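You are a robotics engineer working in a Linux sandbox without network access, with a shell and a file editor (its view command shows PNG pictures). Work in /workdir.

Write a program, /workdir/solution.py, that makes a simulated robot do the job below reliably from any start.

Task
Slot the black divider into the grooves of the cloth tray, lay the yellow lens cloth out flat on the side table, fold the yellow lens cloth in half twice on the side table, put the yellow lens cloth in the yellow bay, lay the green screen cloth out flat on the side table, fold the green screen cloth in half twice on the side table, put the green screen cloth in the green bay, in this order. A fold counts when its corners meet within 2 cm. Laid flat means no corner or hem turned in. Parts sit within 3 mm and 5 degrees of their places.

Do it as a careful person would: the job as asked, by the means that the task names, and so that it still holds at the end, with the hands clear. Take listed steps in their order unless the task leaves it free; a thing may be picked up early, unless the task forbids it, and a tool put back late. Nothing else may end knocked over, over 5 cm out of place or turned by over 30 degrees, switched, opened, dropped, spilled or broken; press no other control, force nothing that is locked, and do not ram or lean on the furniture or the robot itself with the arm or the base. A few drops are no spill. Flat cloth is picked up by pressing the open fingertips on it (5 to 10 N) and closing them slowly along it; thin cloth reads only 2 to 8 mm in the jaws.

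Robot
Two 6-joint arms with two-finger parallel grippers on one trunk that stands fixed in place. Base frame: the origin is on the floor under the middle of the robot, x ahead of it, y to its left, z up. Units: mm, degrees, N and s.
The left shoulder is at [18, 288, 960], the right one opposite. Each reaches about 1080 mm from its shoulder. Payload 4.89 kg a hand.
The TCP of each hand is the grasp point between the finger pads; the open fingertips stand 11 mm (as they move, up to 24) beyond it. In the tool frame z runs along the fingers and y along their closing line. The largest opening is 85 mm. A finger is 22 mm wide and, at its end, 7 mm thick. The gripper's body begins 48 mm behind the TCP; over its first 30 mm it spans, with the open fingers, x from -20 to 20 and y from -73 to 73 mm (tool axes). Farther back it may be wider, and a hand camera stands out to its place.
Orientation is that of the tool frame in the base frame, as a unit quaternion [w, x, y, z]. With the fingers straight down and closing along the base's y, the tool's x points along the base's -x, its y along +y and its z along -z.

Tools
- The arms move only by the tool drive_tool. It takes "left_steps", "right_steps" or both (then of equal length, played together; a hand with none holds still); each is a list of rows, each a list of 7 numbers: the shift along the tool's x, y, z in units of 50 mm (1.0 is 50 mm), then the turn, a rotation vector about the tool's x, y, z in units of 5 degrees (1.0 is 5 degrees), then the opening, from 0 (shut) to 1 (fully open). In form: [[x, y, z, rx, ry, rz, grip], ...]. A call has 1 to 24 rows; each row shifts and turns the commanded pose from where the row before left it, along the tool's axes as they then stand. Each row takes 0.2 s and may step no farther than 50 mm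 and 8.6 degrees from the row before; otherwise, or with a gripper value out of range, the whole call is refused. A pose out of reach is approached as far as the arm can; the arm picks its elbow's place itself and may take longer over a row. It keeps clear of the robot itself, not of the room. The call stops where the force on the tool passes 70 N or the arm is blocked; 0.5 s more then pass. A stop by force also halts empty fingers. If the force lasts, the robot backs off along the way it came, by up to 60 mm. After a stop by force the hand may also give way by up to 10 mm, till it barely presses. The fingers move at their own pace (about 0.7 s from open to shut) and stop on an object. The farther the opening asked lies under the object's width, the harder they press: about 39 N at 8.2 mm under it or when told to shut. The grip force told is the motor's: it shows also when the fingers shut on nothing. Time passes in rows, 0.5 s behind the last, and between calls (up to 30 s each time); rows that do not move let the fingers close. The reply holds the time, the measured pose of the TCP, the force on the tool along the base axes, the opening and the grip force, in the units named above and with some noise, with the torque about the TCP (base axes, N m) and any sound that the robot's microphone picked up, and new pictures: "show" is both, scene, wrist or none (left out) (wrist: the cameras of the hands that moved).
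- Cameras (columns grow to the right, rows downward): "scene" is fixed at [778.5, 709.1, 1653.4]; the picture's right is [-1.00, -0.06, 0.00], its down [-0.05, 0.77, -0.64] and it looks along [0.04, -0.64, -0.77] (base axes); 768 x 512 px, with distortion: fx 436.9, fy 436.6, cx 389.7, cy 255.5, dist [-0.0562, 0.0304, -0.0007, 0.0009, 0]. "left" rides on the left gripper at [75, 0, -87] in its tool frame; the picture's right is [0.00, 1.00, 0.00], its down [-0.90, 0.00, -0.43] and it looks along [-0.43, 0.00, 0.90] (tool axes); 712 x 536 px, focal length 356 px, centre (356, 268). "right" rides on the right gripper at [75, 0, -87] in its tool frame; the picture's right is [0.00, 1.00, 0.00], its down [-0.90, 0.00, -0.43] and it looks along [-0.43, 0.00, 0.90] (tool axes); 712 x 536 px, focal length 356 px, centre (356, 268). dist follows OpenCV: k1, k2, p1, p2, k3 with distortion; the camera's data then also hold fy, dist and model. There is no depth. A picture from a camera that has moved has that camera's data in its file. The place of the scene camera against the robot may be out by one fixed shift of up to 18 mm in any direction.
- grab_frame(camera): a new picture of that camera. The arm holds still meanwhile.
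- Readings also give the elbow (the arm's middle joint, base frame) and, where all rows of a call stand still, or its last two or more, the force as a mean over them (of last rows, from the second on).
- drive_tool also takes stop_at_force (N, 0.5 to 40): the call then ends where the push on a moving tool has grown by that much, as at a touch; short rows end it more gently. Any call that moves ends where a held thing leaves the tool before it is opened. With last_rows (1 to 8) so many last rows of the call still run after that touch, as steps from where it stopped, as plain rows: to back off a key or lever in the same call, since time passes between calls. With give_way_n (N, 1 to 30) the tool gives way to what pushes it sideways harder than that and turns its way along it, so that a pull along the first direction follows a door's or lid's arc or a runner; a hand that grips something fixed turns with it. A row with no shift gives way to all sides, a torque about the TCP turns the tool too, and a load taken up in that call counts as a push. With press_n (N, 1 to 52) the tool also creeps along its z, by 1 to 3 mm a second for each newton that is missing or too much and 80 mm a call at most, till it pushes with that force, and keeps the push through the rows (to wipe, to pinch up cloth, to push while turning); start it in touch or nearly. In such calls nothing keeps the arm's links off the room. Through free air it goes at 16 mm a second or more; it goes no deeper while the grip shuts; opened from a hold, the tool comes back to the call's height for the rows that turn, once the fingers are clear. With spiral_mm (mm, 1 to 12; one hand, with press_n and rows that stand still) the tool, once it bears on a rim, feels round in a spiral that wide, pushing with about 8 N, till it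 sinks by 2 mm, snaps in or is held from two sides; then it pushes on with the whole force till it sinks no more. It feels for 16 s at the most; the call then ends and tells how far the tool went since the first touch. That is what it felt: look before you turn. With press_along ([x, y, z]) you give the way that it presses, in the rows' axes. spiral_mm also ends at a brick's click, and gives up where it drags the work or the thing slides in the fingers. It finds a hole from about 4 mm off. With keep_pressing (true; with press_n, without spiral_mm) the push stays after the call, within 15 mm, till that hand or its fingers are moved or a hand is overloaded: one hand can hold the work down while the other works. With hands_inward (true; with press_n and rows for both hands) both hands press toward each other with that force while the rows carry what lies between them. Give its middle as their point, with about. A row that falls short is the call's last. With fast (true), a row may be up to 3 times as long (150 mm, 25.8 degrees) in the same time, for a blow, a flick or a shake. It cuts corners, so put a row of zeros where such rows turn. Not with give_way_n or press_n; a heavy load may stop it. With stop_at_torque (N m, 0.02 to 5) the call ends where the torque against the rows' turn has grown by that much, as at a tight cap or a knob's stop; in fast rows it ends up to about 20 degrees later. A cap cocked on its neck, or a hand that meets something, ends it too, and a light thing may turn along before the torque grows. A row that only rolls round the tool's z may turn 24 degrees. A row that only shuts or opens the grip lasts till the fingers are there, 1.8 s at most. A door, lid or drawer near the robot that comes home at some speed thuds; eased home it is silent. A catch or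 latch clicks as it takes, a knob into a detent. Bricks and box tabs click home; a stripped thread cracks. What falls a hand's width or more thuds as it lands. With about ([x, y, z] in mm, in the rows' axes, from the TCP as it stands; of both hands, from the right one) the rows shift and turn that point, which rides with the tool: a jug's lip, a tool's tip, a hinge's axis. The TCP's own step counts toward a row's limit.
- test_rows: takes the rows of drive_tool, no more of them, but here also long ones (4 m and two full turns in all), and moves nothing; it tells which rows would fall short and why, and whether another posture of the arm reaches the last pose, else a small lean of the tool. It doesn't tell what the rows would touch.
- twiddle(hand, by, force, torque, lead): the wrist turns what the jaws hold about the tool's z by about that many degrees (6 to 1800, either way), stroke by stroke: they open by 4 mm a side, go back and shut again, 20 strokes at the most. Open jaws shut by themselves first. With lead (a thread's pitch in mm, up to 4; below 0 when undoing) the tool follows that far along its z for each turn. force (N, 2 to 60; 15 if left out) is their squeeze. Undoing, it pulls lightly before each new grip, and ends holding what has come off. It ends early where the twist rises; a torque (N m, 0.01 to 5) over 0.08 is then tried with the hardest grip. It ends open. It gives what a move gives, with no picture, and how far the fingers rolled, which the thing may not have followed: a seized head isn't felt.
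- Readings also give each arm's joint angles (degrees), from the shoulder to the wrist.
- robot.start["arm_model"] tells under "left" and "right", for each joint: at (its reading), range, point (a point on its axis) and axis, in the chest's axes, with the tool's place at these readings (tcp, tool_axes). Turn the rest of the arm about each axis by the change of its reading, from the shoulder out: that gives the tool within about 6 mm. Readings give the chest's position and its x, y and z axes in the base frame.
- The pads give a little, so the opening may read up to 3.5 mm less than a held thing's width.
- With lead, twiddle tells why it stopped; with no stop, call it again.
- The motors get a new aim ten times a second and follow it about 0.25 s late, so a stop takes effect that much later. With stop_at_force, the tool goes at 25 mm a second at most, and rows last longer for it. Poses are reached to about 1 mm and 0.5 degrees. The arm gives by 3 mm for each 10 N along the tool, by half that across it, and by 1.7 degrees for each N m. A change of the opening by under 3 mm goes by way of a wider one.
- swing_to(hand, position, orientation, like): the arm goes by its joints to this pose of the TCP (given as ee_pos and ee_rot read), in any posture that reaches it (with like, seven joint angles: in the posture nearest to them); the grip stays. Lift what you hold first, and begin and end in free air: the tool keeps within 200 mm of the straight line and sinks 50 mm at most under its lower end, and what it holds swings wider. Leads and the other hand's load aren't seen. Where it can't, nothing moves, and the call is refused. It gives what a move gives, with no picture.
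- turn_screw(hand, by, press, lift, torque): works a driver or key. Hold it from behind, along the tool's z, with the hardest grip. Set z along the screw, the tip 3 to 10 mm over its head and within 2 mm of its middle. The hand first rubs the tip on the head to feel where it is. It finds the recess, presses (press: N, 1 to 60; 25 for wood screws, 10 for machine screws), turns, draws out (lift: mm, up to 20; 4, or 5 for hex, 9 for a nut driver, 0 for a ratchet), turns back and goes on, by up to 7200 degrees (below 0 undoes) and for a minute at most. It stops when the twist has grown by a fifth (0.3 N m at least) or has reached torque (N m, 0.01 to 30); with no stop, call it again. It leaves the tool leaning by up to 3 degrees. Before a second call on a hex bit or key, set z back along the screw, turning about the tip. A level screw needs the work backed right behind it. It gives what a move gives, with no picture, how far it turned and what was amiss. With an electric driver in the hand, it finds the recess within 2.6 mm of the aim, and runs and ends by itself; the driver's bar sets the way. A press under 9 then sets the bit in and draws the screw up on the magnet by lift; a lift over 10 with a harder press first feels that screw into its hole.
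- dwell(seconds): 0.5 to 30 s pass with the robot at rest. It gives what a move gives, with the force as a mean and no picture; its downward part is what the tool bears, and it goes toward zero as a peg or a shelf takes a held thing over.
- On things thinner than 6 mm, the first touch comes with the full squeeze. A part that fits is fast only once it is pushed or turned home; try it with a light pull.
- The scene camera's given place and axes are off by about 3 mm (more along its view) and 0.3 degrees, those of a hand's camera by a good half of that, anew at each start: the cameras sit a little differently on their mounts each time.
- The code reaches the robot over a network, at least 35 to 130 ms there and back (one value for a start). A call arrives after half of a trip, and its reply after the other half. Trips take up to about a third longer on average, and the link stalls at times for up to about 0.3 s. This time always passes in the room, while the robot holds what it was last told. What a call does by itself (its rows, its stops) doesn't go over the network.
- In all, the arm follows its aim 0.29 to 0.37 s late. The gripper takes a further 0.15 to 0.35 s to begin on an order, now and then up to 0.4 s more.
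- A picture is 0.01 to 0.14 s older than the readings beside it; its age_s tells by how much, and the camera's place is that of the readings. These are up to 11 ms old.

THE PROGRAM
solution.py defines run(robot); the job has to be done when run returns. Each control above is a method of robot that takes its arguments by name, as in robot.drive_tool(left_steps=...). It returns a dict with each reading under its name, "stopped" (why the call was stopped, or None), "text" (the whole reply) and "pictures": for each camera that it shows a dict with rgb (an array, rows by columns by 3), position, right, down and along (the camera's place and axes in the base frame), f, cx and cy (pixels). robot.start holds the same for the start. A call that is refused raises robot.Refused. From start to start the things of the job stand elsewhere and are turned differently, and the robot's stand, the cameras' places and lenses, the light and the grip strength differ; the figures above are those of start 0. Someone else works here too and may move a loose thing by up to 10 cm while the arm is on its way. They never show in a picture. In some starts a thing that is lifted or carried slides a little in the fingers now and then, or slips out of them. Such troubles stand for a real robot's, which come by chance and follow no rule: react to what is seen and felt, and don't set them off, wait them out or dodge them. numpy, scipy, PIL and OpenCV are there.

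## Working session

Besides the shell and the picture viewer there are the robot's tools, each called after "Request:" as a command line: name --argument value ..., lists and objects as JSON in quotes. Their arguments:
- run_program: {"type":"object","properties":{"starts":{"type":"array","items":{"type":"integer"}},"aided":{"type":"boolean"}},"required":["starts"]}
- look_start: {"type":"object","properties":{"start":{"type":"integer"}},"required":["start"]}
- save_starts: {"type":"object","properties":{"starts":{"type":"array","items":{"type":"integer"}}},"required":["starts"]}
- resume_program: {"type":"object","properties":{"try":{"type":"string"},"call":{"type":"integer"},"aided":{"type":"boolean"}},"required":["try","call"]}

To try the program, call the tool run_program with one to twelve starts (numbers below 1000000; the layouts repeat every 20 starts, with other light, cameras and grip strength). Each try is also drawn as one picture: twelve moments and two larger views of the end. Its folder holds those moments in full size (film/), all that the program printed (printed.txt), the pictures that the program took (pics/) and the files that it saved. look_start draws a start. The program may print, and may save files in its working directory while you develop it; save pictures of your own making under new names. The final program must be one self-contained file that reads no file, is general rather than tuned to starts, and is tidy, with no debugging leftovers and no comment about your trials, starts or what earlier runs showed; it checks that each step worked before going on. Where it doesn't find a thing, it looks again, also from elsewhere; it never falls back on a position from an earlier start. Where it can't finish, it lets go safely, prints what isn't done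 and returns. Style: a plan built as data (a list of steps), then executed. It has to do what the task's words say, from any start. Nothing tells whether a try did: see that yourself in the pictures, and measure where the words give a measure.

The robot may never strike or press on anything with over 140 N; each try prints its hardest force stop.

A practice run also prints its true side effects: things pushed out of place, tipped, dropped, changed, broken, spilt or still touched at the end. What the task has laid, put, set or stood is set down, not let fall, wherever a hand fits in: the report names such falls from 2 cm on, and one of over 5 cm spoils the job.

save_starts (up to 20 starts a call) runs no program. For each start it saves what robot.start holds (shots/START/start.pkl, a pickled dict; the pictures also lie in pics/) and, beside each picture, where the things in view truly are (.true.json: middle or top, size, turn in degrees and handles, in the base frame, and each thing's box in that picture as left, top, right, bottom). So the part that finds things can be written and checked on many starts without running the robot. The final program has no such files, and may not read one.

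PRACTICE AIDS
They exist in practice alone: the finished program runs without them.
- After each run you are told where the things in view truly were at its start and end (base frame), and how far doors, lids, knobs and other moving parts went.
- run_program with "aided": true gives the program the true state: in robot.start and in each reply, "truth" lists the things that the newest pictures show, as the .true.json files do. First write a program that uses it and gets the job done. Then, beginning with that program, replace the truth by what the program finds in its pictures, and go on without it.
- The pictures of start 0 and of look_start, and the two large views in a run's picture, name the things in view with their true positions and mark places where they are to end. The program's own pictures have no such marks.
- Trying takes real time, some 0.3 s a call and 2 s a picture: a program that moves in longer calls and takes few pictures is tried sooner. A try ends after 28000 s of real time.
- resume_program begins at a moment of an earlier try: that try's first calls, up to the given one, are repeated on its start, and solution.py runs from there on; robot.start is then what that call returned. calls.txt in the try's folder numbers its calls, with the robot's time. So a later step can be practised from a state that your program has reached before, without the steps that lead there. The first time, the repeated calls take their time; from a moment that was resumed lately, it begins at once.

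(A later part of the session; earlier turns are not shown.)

```bash
cd /workdir; cat dev/table.py
```

```text
# ---------------------------------------------------------------- table and tray

TRAY = (340.0, 168.0)
BAY = 162.0
FLOOR, RIM = 4.0, 40.0
VANTAGES = ((690, 190, 0), (760, 320, 20), (640, 120, -20), (720, 250, 60))  # ahead, aside and higher


class Table:
    """The side table: its height, its front edge, the tray on it and what else takes up room there."""

    def __init__(self, arms):
        self.arms = arms
        self.felt = False
        self.camera_error = None

    def at(self, hand, place, height, yaw, **options):
        return self.arms.pose(hand, [*place, self.z + height], yaw, **options)

    def aside(self, hand):
        return self.at(hand, (self.edge + 10, self.spot + SIDE[hand] * 340), 260, 0)

    def height(self, hand):
        return self.arms.tip(hand)[2] - self.z

    def overviews(self):
        """Pairs of pictures of the whole table, each from another place."""
        for ahead, aside, higher in VANTAGES:
            poses = {h: self.arms.pose(h, [ahead, SIDE[h] * aside, self.arms.base[h][2] + 170 + higher], 0) for h in HANDS}
            yield self.arms.pictures(poses, gaps=dict.fromkeys(HANDS, FULL_GAP))

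    def survey(self):
        for pictures in self.overviews():
            self.z = self.level_of(pictures)
            if self.chart(pictures):
                self.feel_height()
                self.felt = self.chart(pictures)
                return
        raise Setback("the table with the tray is not in view")

    @staticmethod
    def level_of(pictures):
        """The height at which two pictures match best."""
        def match(z):
            grid = GRID[::4, ::4]
            (a, seen), (b, also) = (sample(picture, np.dstack([grid, np.full(grid.shape[:2], z)])) for picture in pictures)
            a, b = (cv2.Laplacian(cv2.GaussianBlur(np.log(rgb + 10.0), (0, 0), 1.5), -1)[grown(seen & also, -5)] for rgb in (a, b))
            return (a * b).sum() / np.sqrt((a * a).sum() * (b * b).sum() + 1e-9)
        rough = max(np.arange(600.0, 950.0, 8.0), key=match)
        return max(rough + np.arange(-7.0, 8.0), key=match)

    def chart(self, pictures):
        views = [TopView(picture, self.z) for picture in pictures]
        top = regions(grown(np.any([v.wood & (v.value > 0.8 * v.light) for v in views], 0), -3), 40000)
        self.tray = self.find_tray(views)
        if not (top and self.tray):
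            return False
        top = grown(top[0], 3)
        self.edge = float(np.median(GRID[top.argmax(0), 0, 0][top.any(0)])) - 0.5
        self.top = (GRID[..., 0] > self.edge) & Box.around(GRID[top]).holds(GRID)
        self.tray_hand = "right" if self.tray.middle[1] < 0 else "left"
        self.away = -SIDE[self.tray_hand]
        self.taken = np.zeros(SHAPE, bool)
        self.note(views)
        self.spot = self.find_spot()
        say("TABLE z %.1f edge %.1f spot %.0f" % (self.z, self.edge, self.spot), self.tray)  #D
        return True

    def feel_height(self):
        hand, place = OTHER[self.tray_hand], (self.edge + 30, self.clear_place(50, 50, self.spot))
        self.arms.move({hand: self.at(hand, place, 35, 0)}, gaps={hand: 0.0})
        if not self.arms.touch(hand, self.at(hand, place, -25, 0), press=3):
            raise Setback("the table was not felt where it was seen")
        self.z = self.arms.tip(hand)[2]
        self.arms.move({hand: self.at(hand, place, 120, 0)}, {hand: self.aside(hand)})

    def note(self, views):
        """Keep track of where the two cloths lie, and where other things do."""
        things = agreed(views, [~v.wood & ~grown(v.colour("yellow") | v.colour("green"), 8) for v in views])
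        self.taken &= ~np.any([v.wood for v in views], 0)
        self.taken |= grown(grown(things & self.top & ~self.tray.holds(GRID, 10), -3), 3)
        self.cloths = agreed(views, [v.colour("yellow") | v.colour("green") for v in views])

    def in_the_way(self):
        return self.taken | self.tray.holds(GRID)

    def clear_place(self, depth, length, near):
        """The nearest y at which a stretch along the front edge is free."""
        strip = (GRID[:, 0, 0] > self.edge + 6) & (GRID[:, 0, 0] < self.edge + depth)
        busy = (self.in_the_way() | self.cloths | ~self.top)[strip].sum(0) > 3
        free = GRID[0, np.convolve(busy, np.ones(length), "same") == 0, 1]
        if not len(free):
            raise Setback("there is no room along the table's edge")
        return float(free[np.argmin(abs(free - near))])

    def find_spot(self):
        """The y of the work spot: as far from the tray as the nearest wide thing beyond it allows."""
        strip = (GRID[:, 0, 0] > self.edge + 20) & (GRID[:, 0, 0] < self.edge + 250)
        wide = grown(grown(self.taken, -40), 40) | ~self.top
        beyond = self.away * (GRID[0, :, 1] - self.tray.middle[1])
        room = beyond[wide[strip].any(0) & (beyond > 450)].min(initial=700)
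        return float(self.tray.middle[1] + self.away * (room - 165))

    @staticmethod
    def find_tray(views):
        """The pair of a yellow and a green square that lie side by side; way points to the green one."""
        found = []
        for view in views:
            squares = [[(Box.around(GRID[r]), r.sum()) for r in regions(view.colour(colour), 9000)] for colour in COLOURS]
            for (yellow, filled), (green, also) in itertools.product(*squares):
                line = green.middle - yellow.middle
                ragged = 2 - filled / (yellow.length * yellow.width) - also / (green.length * green.width)
                found.append((abs(norm(line) - TRAY[0] / 2) / 50 + 3 * ragged, (yellow.middle + green.middle) / 2, unit(line)))
        cost, middle, way = min(found, key=lambda pair: pair[0], default=(9, None, None))
        return Box(middle, way, *TRAY) if cost < 1.2 else None

    def tray_yaw(self):
        """The yaw at which the jaws close along the tray, with the camera on the side away from the work spot."""
        return jaw_yaw(self.tray.way, self.away * 90)

    def close_look(self, hand, place, height, yaw, **options):
        """One hand's picture from above a place, the other hand out of the way."""
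        poses = {hand: self.at(hand, place, height, yaw), OTHER[hand]: self.aside(OTHER[hand])}
        if norm(poses[OTHER[hand]][0] - self.arms.measured(OTHER[hand])[0]) < 20:
            del poses[OTHER[hand]]
        picture = self.arms.pictures(poses, gaps={} if options.get("holding") else {hand: FULL_GAP}, **options)[0]
        if hand == self.tray_hand and self.camera_error is not None:
            picture = dict(picture, position=picture["position"] - self.arms.measured(hand)[1] @ self.camera_error)
        return picture

    def sight_tray(self, yaw=None, **options):
        """Find the tray anew from above, by the rectangle of its two bay floors; gives the picture."""
        for higher in (0, 0, 120, 0):
            turn = self.tray_yaw() if yaw is None else yaw
            picture = self.close_look(self.tray_hand, self.tray.middle + 25 * toward(turn), 165 + higher, turn, **options)
            view = TopView(picture, self.z + FLOOR)
            tray = self.find_tray([view])
            if tray is None:
                continue
            floors = [r for colour in COLOURS for r in regions(view.colour(colour), 9000) if tray.holds(GRID[r].mean(0))]
            quad = fit_quad(np.vstack([outline(floor) for floor in floors]))
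            sides = np.roll(quad, -1, 0) - quad
            way = unit(sum(side * np.sign(side @ tray.way) for side in sides if abs(unit(side) @ tray.way) > 0.7))
            moved, self.tray = norm(quad.mean(0) - self.tray.middle), Box(quad.mean(0), way, *TRAY)
            say("  tray", np.round(self.tray.middle, 1), "%.2f" % heading(way), np.round(norm(sides), 1))  #D
            if moved < 15 and not higher:
                return picture
        raise Setback("the tray is not where it was")

    def measure_tray(self):
        """Two looks from opposite ways give the tray's true place and the camera's own error."""
        hand, yaw, seen = self.tray_hand, self.tray_yaw(), []
        for turn in (yaw - self.away * 180, yaw):
            self.arms.move({hand: self.at(hand, self.tray.middle, 165, yaw - self.away * 90)}, gaps={hand: FULL_GAP})
            self.sight_tray(turn)
            seen.append(self.tray.middle)
        error = (seen[1] - seen[0]) / 2
        if norm(error) > 6:
            raise Setback("the tray moved while it was measured")
        self.camera_error = self.arms.measured(hand)[1].T @ np.append(error, 0)
        self.tray = self.tray._replace(middle=self.tray.middle - error)
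        say("TRAY", self.tray, "error", self.camera_error)  #D

    def bay(self, colour):
        return Box(self.tray.middle + self.tray.way * TRAY[0] / 4 * (1 if colour == "green" else -1), self.tray.way, BAY, BAY)

    def let_go(self, sweeps):
        """Open a little, move level by the given shift, and rise."""
        arms = self.arms
        arms.fingers({h: min(arms.gap(h) + 20, FULL_GAP) for h in sweeps})
        arms.move(*({h: arms.shifted(h, [*sweep, rise]) for h, sweep in sweeps.items()} for rise in (0, 70)), step=18)

    def free_hands(self):
        """Set down whatever is still held, low over the work spot, and lift both hands off the table."""
        arms = self.arms
        if not self.felt:
            arms.move({h: arms.shifted(h, 100 * UP) for h in HANDS})
            return
        holders = sorted(filter(arms.holds, HANDS), key=self.height, reverse=True)
        carrier = holders[0] if holders and self.height(holders[0]) > 50 else None
        for hand in HANDS:
            if hand != carrier and (hand in holders or self.height(hand) < 100):
                self.let_go({hand: np.zeros(2)})
        if carrier:
            yaw, x, side = arms.yaw(carrier), self.edge + 130, SIDE[carrier]
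            arms.move({carrier: self.at(carrier, (max(arms.tip(carrier)[0], self.edge + 70), arms.tip(carrier)[1]), 320, yaw),
                       OTHER[carrier]: self.aside(OTHER[carrier])}, {carrier: self.at(carrier, (x, self.spot - side * 130), 320, yaw)},
                      {carrier: self.at(carrier, (x, self.spot + side * 70), 70, yaw)}, step=30)
            arms.touch(carrier, self.at(carrier, (x, self.spot + side * 90), 12, yaw))
            self.let_go({carrier: np.zeros(2)})

    def withdraw(self):
        self.arms.move({h: self.aside(h) for h in HANDS})

    def hands_clear(self):
        return all(self.height(h) > 200 and not self.arms.holds(h) for h in HANDS)


# ---------------------------------------------------------------- divider and its stand

PLATE = (160.0, 46.0)
PLATE_TOP = FLOOR + PLATE[1]
STAND_WIDTH, STAND_TOP = 40.0, 14.0


def dark_lines(table, picture, height, width=LINE, shortest=0.8):
    """Lines over the table that are as long as the divider's edge, or as the slot in its stand; plainest first."""
    view = TopView(picture, table.z + height)
    dark = view.lines(width) * view.seen * grown(table.top, 25)
    boxes = [Box.around(GRID[r]) for r in sorted(regions(dark > 0, 250), key=lambda r: -dark[r].sum() * dark[r].mean())]
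    return [box for box in boxes if shortest < box.length / PLATE[0] < 1.15 and box.width < width and table.top[cell(box.middle)]]


def home_in(table, hand, box, near, detect):
    """Look down along a line, from above its middle, till it stays put; gives its outline and the picture."""
    for _ in range(4):
        yaw = jaw_yaw(across(box.way), near)
        if table.at(hand, box.middle, 150, yaw) is None:
            break
        picture = table.close_look(hand, box.middle, 150, yaw)
        before, box = box, next((line for line in detect(picture) if norm(line.middle - box.middle) < 130), None)
        say("  line", box and (np.round(box.middle, 1).tolist(), round(box.length), round(box.width)))  #D
        if box is None:
            break
        if norm(box.middle - before.middle) < 6 and abs(box.way @ before.way) > 0.995:
            return box, picture
    return None, None


def fit_plate(pictures, z, box):
    """The middle and the axes (length, width, thickness) of the plate that best covers what is black in the pictures."""
    views = [TopView(picture, z) for picture in pictures]
    blacks = [cv2.GaussianBlur(2.0 * view.black() - view.seen, (0, 0), 1.5) for view in views]
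    spots = np.array(list(itertools.product(np.linspace(-0.48, 0.48, 25) * PLATE[0], np.linspace(-0.45, 0.45, 10) * PLATE[1], [0])))

    def misfit(poses):
        axes = Rotation.from_euler("ZYX", poses.T[:, 3:], degrees=True).as_matrix()
        points, cover = poses.T[:, None, :3] + spots @ axes.transpose(0, 2, 1), 0.0
        for picture, black in zip(pictures, blacks):
            rays = points - picture["position"]
            scale = (z - picture["position"][2]) / rays[..., 2]
            area = abs((rays * axes[:, None, :, 2]).sum(2) / rays[..., 2]) * scale ** 2
            cover = cover + (black[cell(picture["position"][:2] + rays[..., :2] * scale[..., None])] * area).mean(1)
        return np.maximum(z - 3 - points[..., 2].min(1), 0) / 20 - cover

    middle, reach = np.array([*box.middle, z + 36, heading(box.way), 0, 0]), np.array([50, 50, 36, 20, 40, 100])
    best = differential_evolution(misfit, np.stack([middle - reach, middle + reach], 1), popsize=25, maxiter=150, tol=0.002,
                                  seed=0, polish=False, vectorized=True, updating="deferred")
    say("FIT %.2f" % -best.fun, np.round(best.x, 1).tolist())  #D
    return (best.x[:3], Rotation.from_euler("ZYX", best.x[3:], degrees=True).as_matrix()) if best.fun < -0.4 else None


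class Divider:
    """The black plate. It is held at its top edge, with its lower edge at self.reach beyond the fingertips."""

    def __init__(self, table):
        self.table, self.arms = table, table.arms
        self.reach = 24.0
        self.home = None

    @property
    def hand(self):
        return self.table.tray_hand

    def at(self, place, height, yaw, **options):
        return self.table.at(self.hand, place, height, yaw, **options)

    def along(self, way):
        return jaw_yaw(across(way), self.table.away * 90)

    def slot(self):
        if self.table.camera_error is None:
            self.table.measure_tray()
        self.take()
        self.insert()

    def sightings(self):
        """Black things of about the divider's size, then dark lines, as seen from one place after another."""
        table = self.table
        for pictures in table.overviews():
            table.note([TopView(picture, table.z) for picture in pictures])
            faces = [r for picture in pictures for r in regions(TopView(picture, table.z + 20).black() & grown(table.top, -5), 500)]
            boxes = [Box.around(GRID[face]) for face in sorted(faces, key=lambda face: -face.sum())]
            boxes = [box for box in boxes if 90 < box.length < 210 and box.width < 65]
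            boxes += [line for picture in pictures for line in dark_lines(table, picture, 20, 2 * LINE)]
            yield from [box for k, box in enumerate(boxes) if all(norm(box.middle - other.middle) > 25 for other in boxes[:k])][:3]

    def take(self):
        table, hand = self.table, self.hand
        for rough in self.sightings():
            edge, _ = home_in(table, hand, rough, table.away * 90, lambda picture: dark_lines(table, picture, PLATE_TOP, shortest=0.92))
            if edge and rough.width < 35 and (self.home is None or norm(edge.middle - self.home.middle) < 10):
                self.take_by_edge(np.append(edge.middle, table.z + PLATE_TOP), np.append(edge.way, 0), -UP, 34.0)
                self.home = self.home or edge
                return
            yaw = self.along(rough.way)
            places = [rough.middle + 30 * toward(yaw) + aside * across(rough.way) for aside in (110, 0, -110)]
            pictures = [table.close_look(hand, place, 170, yaw) for place in places if self.at(place, 170, yaw)]
            dfit(self.arms, pictures, rough)  #D
            found = fit_plate(pictures, table.z, rough) if len(pictures) > 1 else None
            if found:
                self.take_fallen(*found)
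                return
        raise Setback("the divider is not in view")

    def grip_axes(self, length, down):
        x = length * -np.sign(length[:2] @ toward(self.along(length[:2])))
        return np.stack([x, np.cross(down, x), down], 1)

    def take_by_edge(self, top, length, down, opening):
        arms, hand, axes, depth = self.arms, self.hand, self.grip_axes(length, down), 22.0
        arms.move(*({hand: (top - (TIP + clear) * down, axes)} for clear in (55, 8)), gaps={hand: opening})
        arms.touch(hand, (top - (TIP - depth) * down, axes))
        if (arms.tip(hand) - top) @ down > 6:
            arms.fingers({hand: 0.0})
        if not 1.5 < arms.gap(hand) < 4.5:
            raise Setback("the divider is not in the jaws")
        self.reach = PLATE[1] - depth
        arms.move({hand: arms.shifted(hand, 25 * UP)}, {hand: self.at(top[:2], top[2] - self.table.z + 45, arms.yaw(hand))},
                  step=20, holding=[hand])

    def take_fallen(self, middle, axes):
        """A divider on its edge is taken by the upper one, a lying one by way of the table's edge."""
        length, width, face = (axes * np.where(axes[2] > 0, -1, 1)).T
        if width[2] < face[2]:
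            self.take_by_edge(middle - width * PLATE[1] / 2, length, width, 40.0)
        else:
            self.take_by_width(middle, length, face)
            self.turn_upright()
        self.level()

    def take_by_width(self, middle, length, down):
        arms, hand, axes = self.arms, self.hand, self.grip_axes(length, down)
        arms.move(*({hand: (middle - (TIP + clear) * down, axes)} for clear in (80, 12)), gaps={hand: PLATE[1] + 12})
        arms.touch(hand, (middle - (TIP - 12) * down, axes))
        if (arms.tip(hand) - middle) @ down > 0:
            arms.fingers({hand: [PLATE[1] + 4, PLATE[1] - 10, PLATE[1] - 10]})
        if abs(arms.gap(hand) - PLATE[1]) > 5 or not arms.holds(hand):
            self.drag_clear(middle)
            raise Setback("the divider could not be gripped where it lay")
        arms.move({hand: self.at(middle[:2], 85, arms.yaw(hand))}, step=15, holding=[hand])

    def drag_clear(self, middle):
        arms, table, hand = self.arms, self.table, self.hand
        table.let_go({hand: np.zeros(2)})
        yaw, line = arms.yaw(hand), (table.tray.middle if table.tray.holds(middle[:2]) else (table.edge + 120, table.spot)) - middle[:2]
        arms.move({hand: self.at(middle[:2], middle[2] - table.z + 15, yaw)}, gaps={hand: 0.0})
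        arms.touch(hand, self.at(middle[:2], 0, yaw))
        arms.move({hand: arms.shifted(hand, [*(unit(line) * min(norm(line) / 2, 100)), 0])}, step=8, press_n=4)

    def turn_upright(self):
        """Lay the divider down so that it juts out over the table's edge, and take it there by its thickness."""
        arms, table, hand, yaw = self.arms, self.table, self.hand, self.table.away * 90
        y, jut, lean = table.clear_place(50, 190, table.spot), 17.0, 75.0
        place = (table.edge - jut + PLATE[1] / 2, y)
        arms.move(*({hand: self.at(place, height, yaw)} for height in (75, 14)), step=25, holding=[hand])
        arms.touch(hand, self.at(place, -8, yaw))
        arms.fingers({hand: PLATE[1] + 14})
        arms.move({hand: self.at(place, 70, yaw)})
        arms.move(*({hand: self.at((table.edge - back, y), height, yaw, lean=(lean, 0))}
                    for back, height in ((70, 70), (50, 22), (2.5, 10))), gaps={hand: 40.0}, step=25)
        arms.fingers({hand: [28.0, 16.0, 6.0, 0.0]})
        dshots(arms, "edge", [hand])  #D
        if not 1.5 < arms.gap(hand) < 4.5:
            arms.move({hand: arms.shifted(hand, (-50, 0, 10))}, {hand: self.at(place, 100, yaw)}, gaps={hand: 40.0})
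            raise Setback("the divider is not in the jaws")
        arms.move({hand: self.at((table.edge + 20, y), 60, yaw, lean=(lean, 0))},
                  {hand: self.at((table.edge + 35, y), 75, yaw)}, step=20, holding=[hand])

    def level(self):
        """Stand the held divider on the table: that squares it in the jaws and tells how far it sticks out."""
        arms, table, hand, yaw = self.arms, self.table, self.hand, self.table.away * 90
        place = (table.edge + 35, table.clear_place(50, 190, table.spot))
        arms.move(*({hand: self.at(place, height, yaw)} for height in (95, 70)), step=30, holding=[hand])
        arms.touch(hand, self.at(place, 5, yaw), press=12)
        self.reach = table.height(hand)
        say("LEVEL reach %.1f" % self.reach)  #D
        arms.move({hand: self.at(place, 70 + self.reach, yaw)}, step=25, holding=[hand])

    def offset(self, picture):
        """How far the held divider's middle lies from the fingers, toward the camera."""
        tip, axes = self.arms.tip(self.hand), self.arms.measured(self.hand)[1]
        top = tip - (PLATE[1] - self.reach) * axes[:, 2]
        lengths, widths = np.arange(40.0, 125.0, 0.25), np.arange(-9.0, 9.1, 0.5)
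        value = sample(picture, top + lengths[:, None, None] * axes[:, 0] + widths[:, None] * axes[:, 1])[0].max(2).astype(float)
        middle = np.argmin(value[:60].mean(0))
        line = value[:, max(middle - 1, 0):middle + 2].mean(1)
        black, light = np.median(line[:60]), np.median(value[:, [0, -1]])
        end = lengths[np.argmax(line > black + 0.3 * (light - black))]
        camera = (picture["position"] - top) @ axes
        if end < camera[0]:
            end = camera[0] + (end - camera[0]) * (1 - PLATE[1] / camera[2])
        say("  plate end %.1f black %.0f light %.0f" % (end, black, light))  #D
        return end - PLATE[0] / 2 if abs(end - PLATE[0] / 2) < 35 else 0.0

    def insert(self):
        arms, table, hand = self.arms, self.table, self.hand
        for count, nudge in enumerate([(0, 0), (1.5, 0), (-1.5, 0), (0, 0), (0, 2), (0, -2), (3, 0), (-3, 0)]):
            if count == 3:
                self.level()
            offset = self.offset(table.sight_tray(holding=[hand]))
            yaw = table.tray_yaw()
            place = table.tray.middle + (offset + nudge[0]) * toward(yaw) + nudge[1] * table.tray.way
            above = {hand: self.at(place, RIM + self.reach + 8, yaw)}
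            arms.move({hand: self.at(place, RIM + self.reach + 35, yaw)}, above, step=30, holding=[hand])
            arms.move(above, holding=[hand])
            dtruth(arms, "divider", True)  #D
            arms.touch(hand, self.at(place, FLOOR + self.reach - 4, yaw), force=3)
            say("INSERT", count, "offset %.1f depth %.1f" % (offset, table.height(hand) - self.reach))  #D
            if table.height(hand) - self.reach < RIM - 10:
                arms.fingers({hand: [0.0] * 8}, press_n=9)
            if table.height(hand) - self.reach < FLOOR + 12:
                table.let_go({hand: np.zeros(2)})
                return
            arms.move({hand: arms.shifted(hand, 40 * UP)}, step=20, holding=[hand])
        raise Setback("the divider does not go into the grooves")

    def seated(self):
        """Its top edge shows along the tray's middle, and both its ends are felt to be down."""
        arms, table, hand = self.arms, self.table, self.hand
        picture, tray, yaw = table.sight_tray(), table.tray, table.tray_yaw()
        widths = np.arange(-4.0, 4.1, 0.5)
        for end in (-1, 1):
            points = tray.middle + end * np.arange(15.0, 70.0)[:, None, None] * across(tray.way) + widths[:, None] * tray.way
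            value = sample(picture, np.dstack([points, np.full(points.shape[:2], table.z + PLATE_TOP)]))[0].max(2).mean(0)
            say("  seated line at %.1f contrast %.2f" % (widths[np.argmin(value)], value.min() / value.max()))  #D
            if abs(widths[np.argmin(value)]) > 3 or value.min() > 0.7 * value.max():
                return False
        for end in (-1, 1):
            place = tray.middle + end * 45 * across(tray.way)
            arms.move(*({hand: self.at(place, PLATE_TOP + clear, yaw)} for clear in (50, 14)), gaps={hand: 0.0})
            arms.touch(hand, self.at(place, PLATE_TOP - 8, yaw), press=8)
            error = table.height(hand) - PLATE_TOP
            say("  seated top %.1f" % error)  #D
            arms.move({hand: arms.shifted(hand, 50 * UP)})
            if abs(error) > 2.5:
                return False
        return True


class Stand:
    """The divider's empty stand. It is slid along the table's edge to make room, and slid back at the end."""

    def __init__(self, table, divider):
        self.table, self.arms, self.divider = table, table.arms, divider
        self.home = self.last = self.parking = None

    @property
    def hand(self):
        return OTHER[self.table.tray_hand]

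    def find(self):
        """The stand, by its slot; gives the picture."""
        table = self.table

        def guesses():
            yield from filter(None, [self.last or self.divider.home])
            for pictures in table.overviews():
                table.note([TopView(picture, table.z) for picture in pictures])
                yield from [line for picture in pictures for line in slots(picture)[:2]]

        def slots(picture):
            return [line for line in dark_lines(table, picture, STAND_TOP) if not table.tray.holds(line.middle, 20)]
        for guess in guesses():
            bar, picture = home_in(table, self.hand, guess, -table.away * 90, slots)
            if bar:
                self.last = bar._replace(way=bar.way * np.sign(bar.way[1]) * table.away)
                say("STAND", self.last)  #D
                return picture
        raise Setback("the divider's stand is not in view")

    def slide(self, picture, goal):
        arms, table, hand, stand = self.arms, self.table, self.hand, self.last
        view = TopView(picture, table.z)
        cloth = view.colour("yellow") | view.colour("green")
        grip = min((35, 60, 0, -35), key=lambda s: cloth[cell(patch(stand.middle + s * stand.way, stand.way, 34, 80))].sum() // 20)

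        def pose(box, height):
            return table.at(hand, box.middle + grip * box.way, height, jaw_yaw(across(box.way), -table.away * 90), level_jaws=True)
        arms.move(*({hand: pose(stand, height)} for height in (70, STAND_TOP + 4)), gaps={hand: STAND_WIDTH + 15})
        if arms.touch(hand, pose(stand, 3)) and table.height(hand) > STAND_TOP - 8:
            raise Setback("the fingers did not get round the stand")
        arms.fingers({hand: [STAND_WIDTH + 4, STAND_WIDTH - 10]})
        if abs(arms.gap(hand) - STAND_WIDTH) > 6:
            raise Setback("the stand is not in the jaws")
        height = table.height(hand)
        lane = [self.parking._replace(middle=np.array([self.parking.middle[0], box.middle[1] + 25 * table.away * (box is not self.parking)]))
                for box in (stand, goal)]
        arms.move(*({hand: pose(box, height)} for box in (*lane, goal)), step=24, holding=[hand])
        self.last = goal
        arms.fingers({hand: STAND_WIDTH + 15})
        arms.move({hand: arms.shifted(hand, 70 * UP)})

    def park(self):
        table, picture = self.table, self.find()
        self.home = self.home or self.last
        self.parking = self.parking or Box(np.array([table.edge + 38, table.clear_place(62, 200, table.spot + 385 * table.away)]),
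                                           np.array([0.0, table.away]), *self.last[2:])
        self.slide(picture, self.parking)

    def put_back(self):
        if self.parking:
            self.slide(self.find(), self.home)

    def is_at(self, goal):
        self.find()
        return norm(self.last.middle - goal.middle) < 20 and self.last.way @ goal.way > 0.98

    def is_parked(self):
        return self.parking is not None and self.is_at(self.parking)

    def is_back(self):
        return self.parking is None or self.is_at(self.home)
```

```bash
cd /workdir; cat dev/sum.py; python dev/sum.py 016 | cut -c1-1500; ls runs | tail -20
```

```text
import sys,re,glob
for d in sorted(glob.glob('runs/%s_*'%sys.argv[1])):
    out=[]
    for l in open(d+'/log.txt'):
        l=l.strip()
        if l.startswith('view'):
            p=l.split()
            if p[1]=='none': out.append('|none'); continue
            if p[2]!='peek':
                m=re.search(r'miss \[(.*?)\]',l).group(1).split(', '); s=re.search(r'sides \[(.*?)\]',l).group(1).split(', ')
                if p[2]=='look': out.append('|%s %s'%(p[1][1:],p[4])+('['+' '.join('%.0f'%float(x) for x in m)+']' if int(p[4])>225 else ''))
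                else: out.append('|%s %s(%s)'%(p[1][1:],p[2].upper(),' '.join(s)))
        elif l.startswith('PINCH'):
            g=re.findall(r', ([\d.-]+)\)',l); t=l.split()[1]
            if min(map(float,g))<=0.7 or t in('fold_across','stow'): out.append(t[:6]+'('+','.join(g)+')')
        elif l.startswith('trail'): p=l.split(); out.append('L%s'%(p[2]))
        elif l.startswith('slid'): out.append(l)
        elif l.startswith('STEP') and l.split()[-3]=='0' and ('lay' in l or 'half' in l or 'put' in l): out.append('\n     <%s %s>'%(' '.join(l.split()[1:4:2]),l.split()[-1]))
        elif l.startswith(('SETBACK','NOTE','END')): out.append(l[:34].replace('SETBACK ','!').replace('NOTE ',''))
    print(d.split('start')[-1],' '.join(o for o in out if o))
700 
     <lay yellow 96> |01 124 !the grip was lost |02 136 L261 |05 169 L198 !no corner hangs out |08 174 L206 !no corner hangs out |11 125 !the cloth hangs bunched |13 135 L247 !no corner hangs out |16 152 L200 !no corner hangs out |19 145 L298 !no corner hangs out |22 155 L266 !no corner hangs out |25 148 END 8 clk 539 real 1770
701 
     <lay yellow 125> |01 126 L224 !no corner hangs out |04 159 L237 |07 186 L298 |10 240[5 4 3 3] 
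     <fold yellow 339> slid [-2.2  0.8] slid [-4.2 -1.2] |13 HALF(123 249 122 244) 
     <fold yellow 363> fold_a(7.3) |15 QUARTER(116 119 126 123) 
     <put yellow 383> stow(8.1) 
     <lay green 438> |20 133 L284 |23 235[3 2 1 3] relay |24 242[2 10 6 4] END 4 clk 578 real 1609
702 
     <lay yellow 138> |01 125 pick_u(0.0) !the grip was lost |02 128 L242 |05 144 L278 |08 233[2 10 4 5] iron [1] |09 234[2 6 4 6] iron [1] |10 234[2 7 4 6] relay |11 235[1 4 10 7] iron [2, 3] |12 236[1 4 10 4] iron [2] |13 236[2 4 6 4] relay |14 240[1 3 12 2] iron [2] |15 240[1 3 3 3] 
     <fold yellow 418> slid [3.6 1.4] slid [ 0.1 -4.8] |18 HALF(125 244 122 238) 
     <fold yellow 442> fold_a(5.5) |20 QUARTER(123 114 130 125) |21 HALF(126 117 128 127) |22 121 !the cloth hangs bunched |24 123 L246 !no corner hangs out |27 130 L216 |30 172 END 8 clk 643 real 1763
703 
     <lay yellow 91> |01 126 L307 |04 242[3 11 3 3] iron [1] |05 242[2 5 3 3] 
     <fold yellow 179> slid [5.2 2.8] slid [-2.7 -0.6] |08 HALF(116 252 128 245) |09 170 relay |10 173 L238 !no corner hangs out |13 188 L244 !no corner hangs out |16 163 L279 |19 239[13 5 10 3] iron [0, 2] |20 239[5 5 11 2] iron [2] |21 239[5 5 10 2] relay |22 243[4 14 3 4] iron [1] |23 243[5 4 3 5] slid [2.3 1.7] slid [ 5.4 -3.7] |26 HALF(127 248 121 243) 
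     <fold yellow 491> fold_a(2.7) !only one layer is in the j |27 QUARTER(123 244 122 239) |28 HALF(126 251 125 245) |29 171 L300 |32 236[5 3 2 5] END 8 clk 611 real 1706
704 
     <lay yellow 103> |01 125 L302 |04 172 L286 !no corner hangs out |07 162 !the cloth hangs bunched |09 142 !the cloth hangs bunched |11 144 room |12 125 !the cloth hangs bunched |14 133 L247 !no corner hangs out |17 170 !the cloth hangs bunched |19 140 L247 !no corner hangs out |22 191 L254 !no corner hangs out |25 182 END 8 clk 535 real 1577
705 
     <lay yellow 92> |01 123 L302 |04 165 !the cloth hangs bunched |06 136 !the cloth hangs bunched |08 139 room |09 101 L212 !no corner hangs out |12 135 L319 !no corner hangs out |15 140 room |16 140 L229 !no corner hangs out |19 133 L247 !no corner hangs out |22 129 END 8 clk 518 real 1672
015_start617
015_start618
016_start700
016_start701
016_start702
016_start703
016_start704
016_start705
017_start706
017_start707
017_start708
017_start709
017_start710
017_start711
017_start712
017_start713
017_start714
017_start715
017_start716
017_start717
```

```bash
cd /workdir; cat dev/grid.py; ls runs/016_start701 runs/017_start706; cat dev/x13.py | head -80; head -50 dev/exp6.py
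```

```text
import sys,cv2,numpy as np,os
# grid.py out cols scale files...
out,cols,sc=sys.argv[1],int(sys.argv[2]),float(sys.argv[3]); ims=[]
for f in sys.argv[4:]:
    im=cv2.imread(f)
    if im is None: continue
    im=cv2.resize(im,None,fx=sc,fy=sc,interpolation=cv2.INTER_AREA if sc<1 else cv2.INTER_CUBIC)
    cv2.putText(im,os.path.basename(f)[:-4],(4,16),0,0.5,(0,0,0),3);cv2.putText(im,os.path.basename(f)[:-4],(4,16),0,0.5,(255,255,255),1); ims.append(im)
H=max(i.shape[0] for i in ims);W=max(i.shape[1] for i in ims)
rows=(len(ims)+cols-1)//cols; G=np.zeros((rows*H,cols*W,3),np.uint8)
for k,im in enumerate(ims): G[k//cols*H:k//cols*H+im.shape[0],k%cols*W:k%cols*W+im.shape[1]]=im
cv2.imwrite(out,G)
runs/016_start701:
calls.txt
d01_look_701.png
d02_peek_701.png
d03_peek_701.png
d04_look_701.png
d05_peek_701.png
d06_peek_701.png
d07_look_701.png
d08_peek_701.png
d09_peek_701.png
d10_look_701.png
d11_f1l_701.jpg
d12_f1r_701.jpg
d13_half_701.png
d14_f2l_701.jpg
d15_quarter_701.png
d16_peek_701.png
d17_hangr_701.jpg
d18_downr_701.jpg
d19_bay_701.jpg
d20_look_701.png
d21_peek_701.png
d22_peek_701.png
d23_look_701.png
d24_look_701.png
film
film.png
log.txt
pics
printed.txt
solution.py
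v10_look.pkl
v13_half.pkl
v15_quarter.pkl
v19_bay.pkl
v23_look.pkl
v24_look.pkl

runs/017_start706:
calls.txt
d01_look_706.png
d02_look_706.png
d03_peek_706.png
d04_peek_706.png
d05_peek_706.png
d06_peek_706.png
d07_look_706.png
d08_peek_706.png
d09_peek_706.png
d10_peek_706.png
d11_look_706.png
d12_peek_706.png
d13_peek_706.png
d14_peek_706.png
d15_look_706.png
d16_peek_706.png
d17_peek_706.png
d18_peek_706.png
d19_look_706.png
d20_peek_706.png
d21_peek_706.png
d22_peek_706.png
d23_look_706.png
d24_peek_706.png
d25_peek_706.png
d26_peek_706.png
d27_look_706.png
d28_peek_706.png
d29_peek_706.png
d30_peek_706.png
d31_look_706.png
d32_peek_706.png
d33_peek_706.png
d34_peek_706.png
d35_look_706.png
film
film.png
log.txt
pics
printed.txt
solution.py
# divider and stand only; practice drops on most starts
IRONS=2; IRON_TILT=2.0; LIMIT=450
def dplan(job,table):
    k=START%100
    if k>=2:
        d=job[1].act.__self__; ins=d.insert; first=[True]
        def insert():
            if first[0]:
                first[0]=False; arms=table.arms; p=arms.tip('right')[:2]; share=[0.15,0.3,0.45,0.6,0.75,0.85,0.22,0.38,0.1,0.95][(k-2)%10]
                arms.move({'right':table.at('right',p+share*(table.tray.middle-p),95+share*70,arms.yaw('right'))})
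                arms.fingers({'right':[12,12,12]}); dtruth(arms,'black divider',True); raise Setback('practice drop')
            ins()
        d.insert=insert
    return job[:2]

def find(arms,name):
    for o in arms.now.get('truth') or []:
        if o['name']==name: return o
def run(robot):
    arms=Arms(robot); out={}
    d=find(arms,'black divider'); x,y,_=d['centre']; yaw=d['yaw']
    r=arms.move({h:arms.pose(h,[690,SIDE[h]*190,1130],0) for h in HANDS},gaps=dict.fromkeys(HANDS,85),rest=1,show='wrist')
    out['survey']=r['pictures']; out['truth']=r['truth']
    r=arms.move({'left':arms.pose('left',[620,300,1050],0),'right':arms.pose('right',[x,y,890],yaw+180)},rest=1,show='wrist')
    out['divider']=r['pictures']['right']
    r=arms.move({'right':arms.pose('right',[820,-455,890],90)},rest=1,show='wrist')
    out['tray']=r['pictures']['right']
    r=arms.move({'right':arms.pose('right',[820,-455,970],90)},rest=1,show='wrist')
    out['tray2']=r['pictures']['right']
    arms.move({'right':arms.pose('right',[x,y,890],yaw+180)},{'right':arms.pose('right',[x,y,768],yaw+180)},gaps={'right':34})
    r=arms.fingers({'right':[0]},show='wrist'); out['held0']=r['pictures']['right']
    arms.move({'right':arms.shifted('right',70*UP)},step=20)
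    r=arms.move({'right':arms.pose('right',[820,-455,850],90)},rest=1,show='wrist'); out['held1']=r['pictures']['right']; say('T',find(arms,'black divider'))
    arms.move({'right':arms.pose('right',[820,-455,810],90)},step=20)
    r=arms.move({'right':arms.pose('right',[820,-455,762],90)},step=5,stop_at_force=6)
    arms.fingers({'right':[30]})
    r=arms.move({'right':arms.pose('right',[820,-455,890],90)},gaps={'right':30}); r=arms.fingers({'right':[85]},show='wrist'); out['seated']=r['pictures']['right']; say('T',find(arms,'black divider'))
    for o in r['truth']: say(o)
    st=d
    r=arms.move({'left':arms.pose('left',[x,y,900],yaw),'right':arms.pose('right',[620,-420,1050],0)},rest=1,show='wrist'); out['stand']=r['pictures']['left']
    pickle.dump(out,open('data.pkl','wb'))
```

```bash
cd /workdir; d=runs/016_start701; python dev/grid.py dev/g.png 3 0.75 $d/d11_f1l_701.jpg $d/d14_f2l_701.jpg $d/d15_quarter_701.png $d/d17_hangr_701.jpg $d/d18_downr_701.jpg $d/d19_bay_701.jpg; ls $d/film; ls dev/old; grep -n "stow" -A12 $d/log.txt | sed -n 1,30p | cut -c1-200
```

```text
00_0s.png
01_28s.png
02_54s.png
03_85s.png
04_109s.png
05_142s.png
06_182s.png
07_229s.png
08_286s.png
09_379s.png
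10_474s.png
11_579s.png
cloth.py
core.py
dbg.py
229:PINCH stow [('r', 0, 8.1)]
230-#156 t1063 clk 414.0 R[11] [640, -133, 927] e2 F[-0.4, -0.5, -0.6] g6.5
231-#157 t1091 clk 418.5 R[19] [736, -447, 937] e2 F[0.2, -0.6, 0.2] g5.6
232-#158 t1130 clk 426.7 R[17] [736, -423, 776] e2 F[0.5, 0.0, 3.0] g6.6
233-#159 t1141 clk 428.2 R[1] [737, -424, 775] e3 F[0.7, -0.9, -0.1] g20.0
234-#160 t1149 clk 431.1 R[11] [735, -395, 871] e2 F[0.8, 0.8, -0.5] g20.0
235-#161 t1154 clk 434.3 R[12] [820, -429, 930] e2 F[0.8, -0.5, 0.3] g85.3
236-  tray [ 820. -455.] -0.00 [324. 156. 324. 156.]
237-#162 t1160 clk 437.8 L[13] [753, 55, 1075] e2 F[0.7, 0.0, 0.3] g85.5 R[13] [752, -168, 1074] e3 F[0.3, -0.4, -0.1] g85.3
238-STEP lay the green cloth out flat 0 clk 438
239-#163 t1164 clk 439.4 L[2] [753, 55, 1073] e1 F[0.0, -1.4, -0.1] g85.5 R[2] [753, -164, 1074] e1 F[-0.2, 0.6, -0.8] g85.3
240-#164 t1168 clk 441.8 L[6] [749, -93, 1073] e2 F[0.6, 0.1, -0.9] g85.5 R[6] [753, -317, 1073] e2 F[0.1, 0.5, -0.4] g85.3
241-  view d20 look side 133 sides [200, 104, 172, 106] miss [6.6, 12.1, 5.5, 26.6] stray 21.7 crease 6.9 11.4 mid [833.0, -298.0] flaws [np.float64(5.7), np.float64(7.3), np.float64(7.5), np.float64(
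```

View /workdir/dev/g.png

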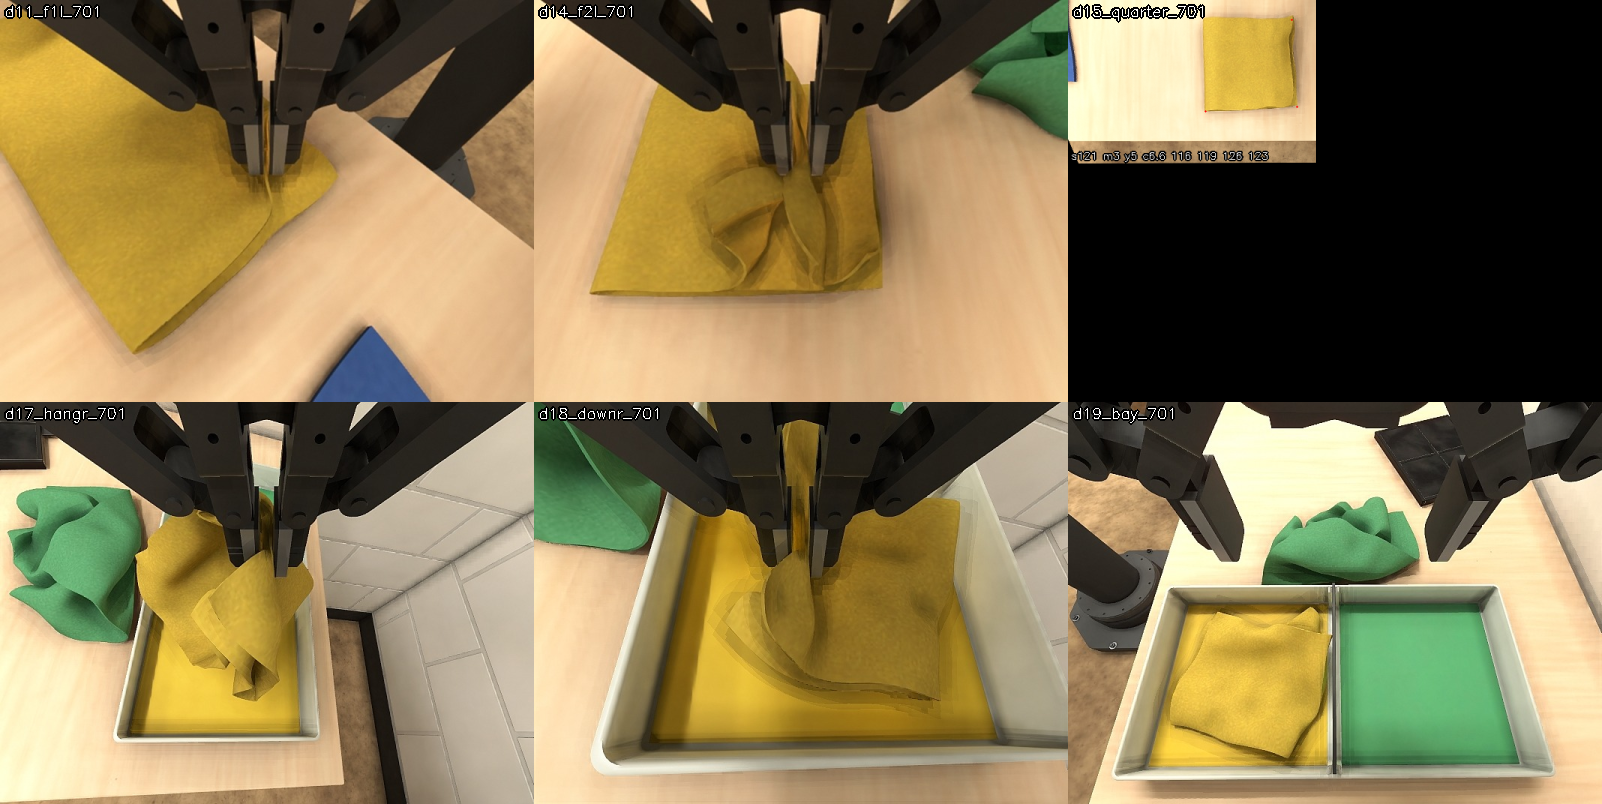

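```bash
cd /workdir; grep -n "def stow" -A42 dev/cloth_010.py | cut -c1-190; echo ....; grep -n "stow" dev/old/cloth.py dev/x13.py dev/t*.py dev/exp*.py | cut -c1-160 | head -20; ls runs | sed 's/_start.*//' | uniq -c; grep -l "stow\|STOW" runs/*/log.txt | head -30
```

```text
377:    def stow(self, view, bay, way):
378-        quad, depth, hand, arms = view.quad(), OPENING - BITE, "right", self.arms
379-        spine, edge = quad[2:].mean(0), quad[:2].mean(0)
380-        out, width = unit(spine - edge), np.linalg.norm(spine - edge)
381-        arms.move({"left": self.aside("left")})
382-        self.pinch({hand: (spine, out, jaw_yaw(out, 0))}, "stow")
383-        tip, wall, yaw = arms.tip(hand)[:2], bay - 83 * way, jaw_yaw(way, 80)
384-        path = [(tip - 20 * out, 80, 0), (tip - 40 * out, 165, 0), (wall - 25 * way, 165, yaw), (wall - 25 * way, 100, yaw)]
385-        arms.move(*({hand: self.at(hand, *point)} for point in path), step=30, holding=[hand])
386-        dshots(arms, "hang", [hand])  #D
387-        path = [(wall + 45 * way, 75), (wall + 88 * way, 42), (bay + (width / 2 - depth + 4) * way, 15)]
388-        arms.move(*({hand: self.at(hand, p, z, yaw)} for p, z in path), step=14, holding=[hand])
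389-        self.let_go({hand: way}, 26)
....
dev/old/cloth.py:176:        if tag in ("fold1", "fold2", "stow"): dshots(arms, "p" + tag, grips)  #D
dev/old/cloth.py:394:    def stow(self, view, bay):
dev/old/cloth.py:414:        say("PINCH stow", [("r", g0, arms.gap(hand))])  #D
dev/exp3.py:76:def stow(arms,Q,bay,G=20):
dev/exp3.py:79:    pinch(arms,{h:(a,n,y)},tag='stow')
dev/exp3.py:95:    stow(arms,Q,(905,-455))
dev/exp4.py:32:                w.stow(view,bay,np.array([1.,0])*(1 if colour=='yellow' else -1)); dclose(w,'right',bay,'bay',150); break
dev/exp5.py:43:                    w.stow(view,bay); dclose(w,'right',bay,'bay',150); break
      1 002
      1 003
      1 004
      2 005
      4 006
      8 007
      1 008
     12 009
     12 010
     12 011
     12 012
      4 013
     10 014
     10 015
      6 016
     12 017
runs/009_start211/log.txt
runs/010_start303/log.txt
runs/010_start306/log.txt
runs/010_start307/log.txt
runs/010_start308/log.txt
runs/010_start309/log.txt
runs/010_start311/log.txt
runs/011_start403/log.txt
runs/011_start405/log.txt
runs/016_start701/log.txt
```

```bash
cd /workdir; for d in runs/009_start211 runs/010_start30[36789] runs/010_start311 runs/011_start40[35]; do echo $d $(grep -i "PINCH stow" $d/log.txt | cut -c1-80) $(ls $d | grep -i "bay\|stow\|hang"); done; python dev/grid.py dev/g.png 4 0.55 $(ls runs/009_start211/*bay* runs/010_start3*/*bay* runs/011_start4*/*bay* | grep -v pkl | head -16)
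```

```text
runs/009_start211 PINCH stow [('r', 3.2, 2.3)] d19_hangr_211.png d20_bay_211.png
runs/010_start303 PINCH stow [('r', 3.5, 3.5)] d21_pstowr_303.png d22_hangr_303.png d23_bay_303.png
runs/010_start306 PINCH stow [('r', 10.5, 6.7)] d20_pstowr_306.png d21_hangr_306.png d22_bay_306.png
runs/010_start307 PINCH stow [('r', 3.2, 3.2)] d16_pstowr_307.png d17_hangr_307.png d18_bay_307.png
runs/010_start308 PINCH stow [('r', 3.1, 2.6)] d17_pstowr_308.png d18_hangr_308.png d19_bay_308.png
runs/010_start309 PINCH stow [('r', 4.4, 3.9)] d19_pstowr_309.png d20_hangr_309.png d21_bay_309.png
runs/010_start311 PINCH stow [('r', 8.7, 8.0)] d18_pstowr_311.png d19_hangr_311.png d20_bay_311.png
runs/011_start403 PINCH stow [('r', 4.3, 3.5)] d34_hangr_403.png d36_bay_403.png
runs/011_start405 PINCH stow [('r', 4.5, 3.7)] d32_hangr_405.png d34_bay_405.png
```

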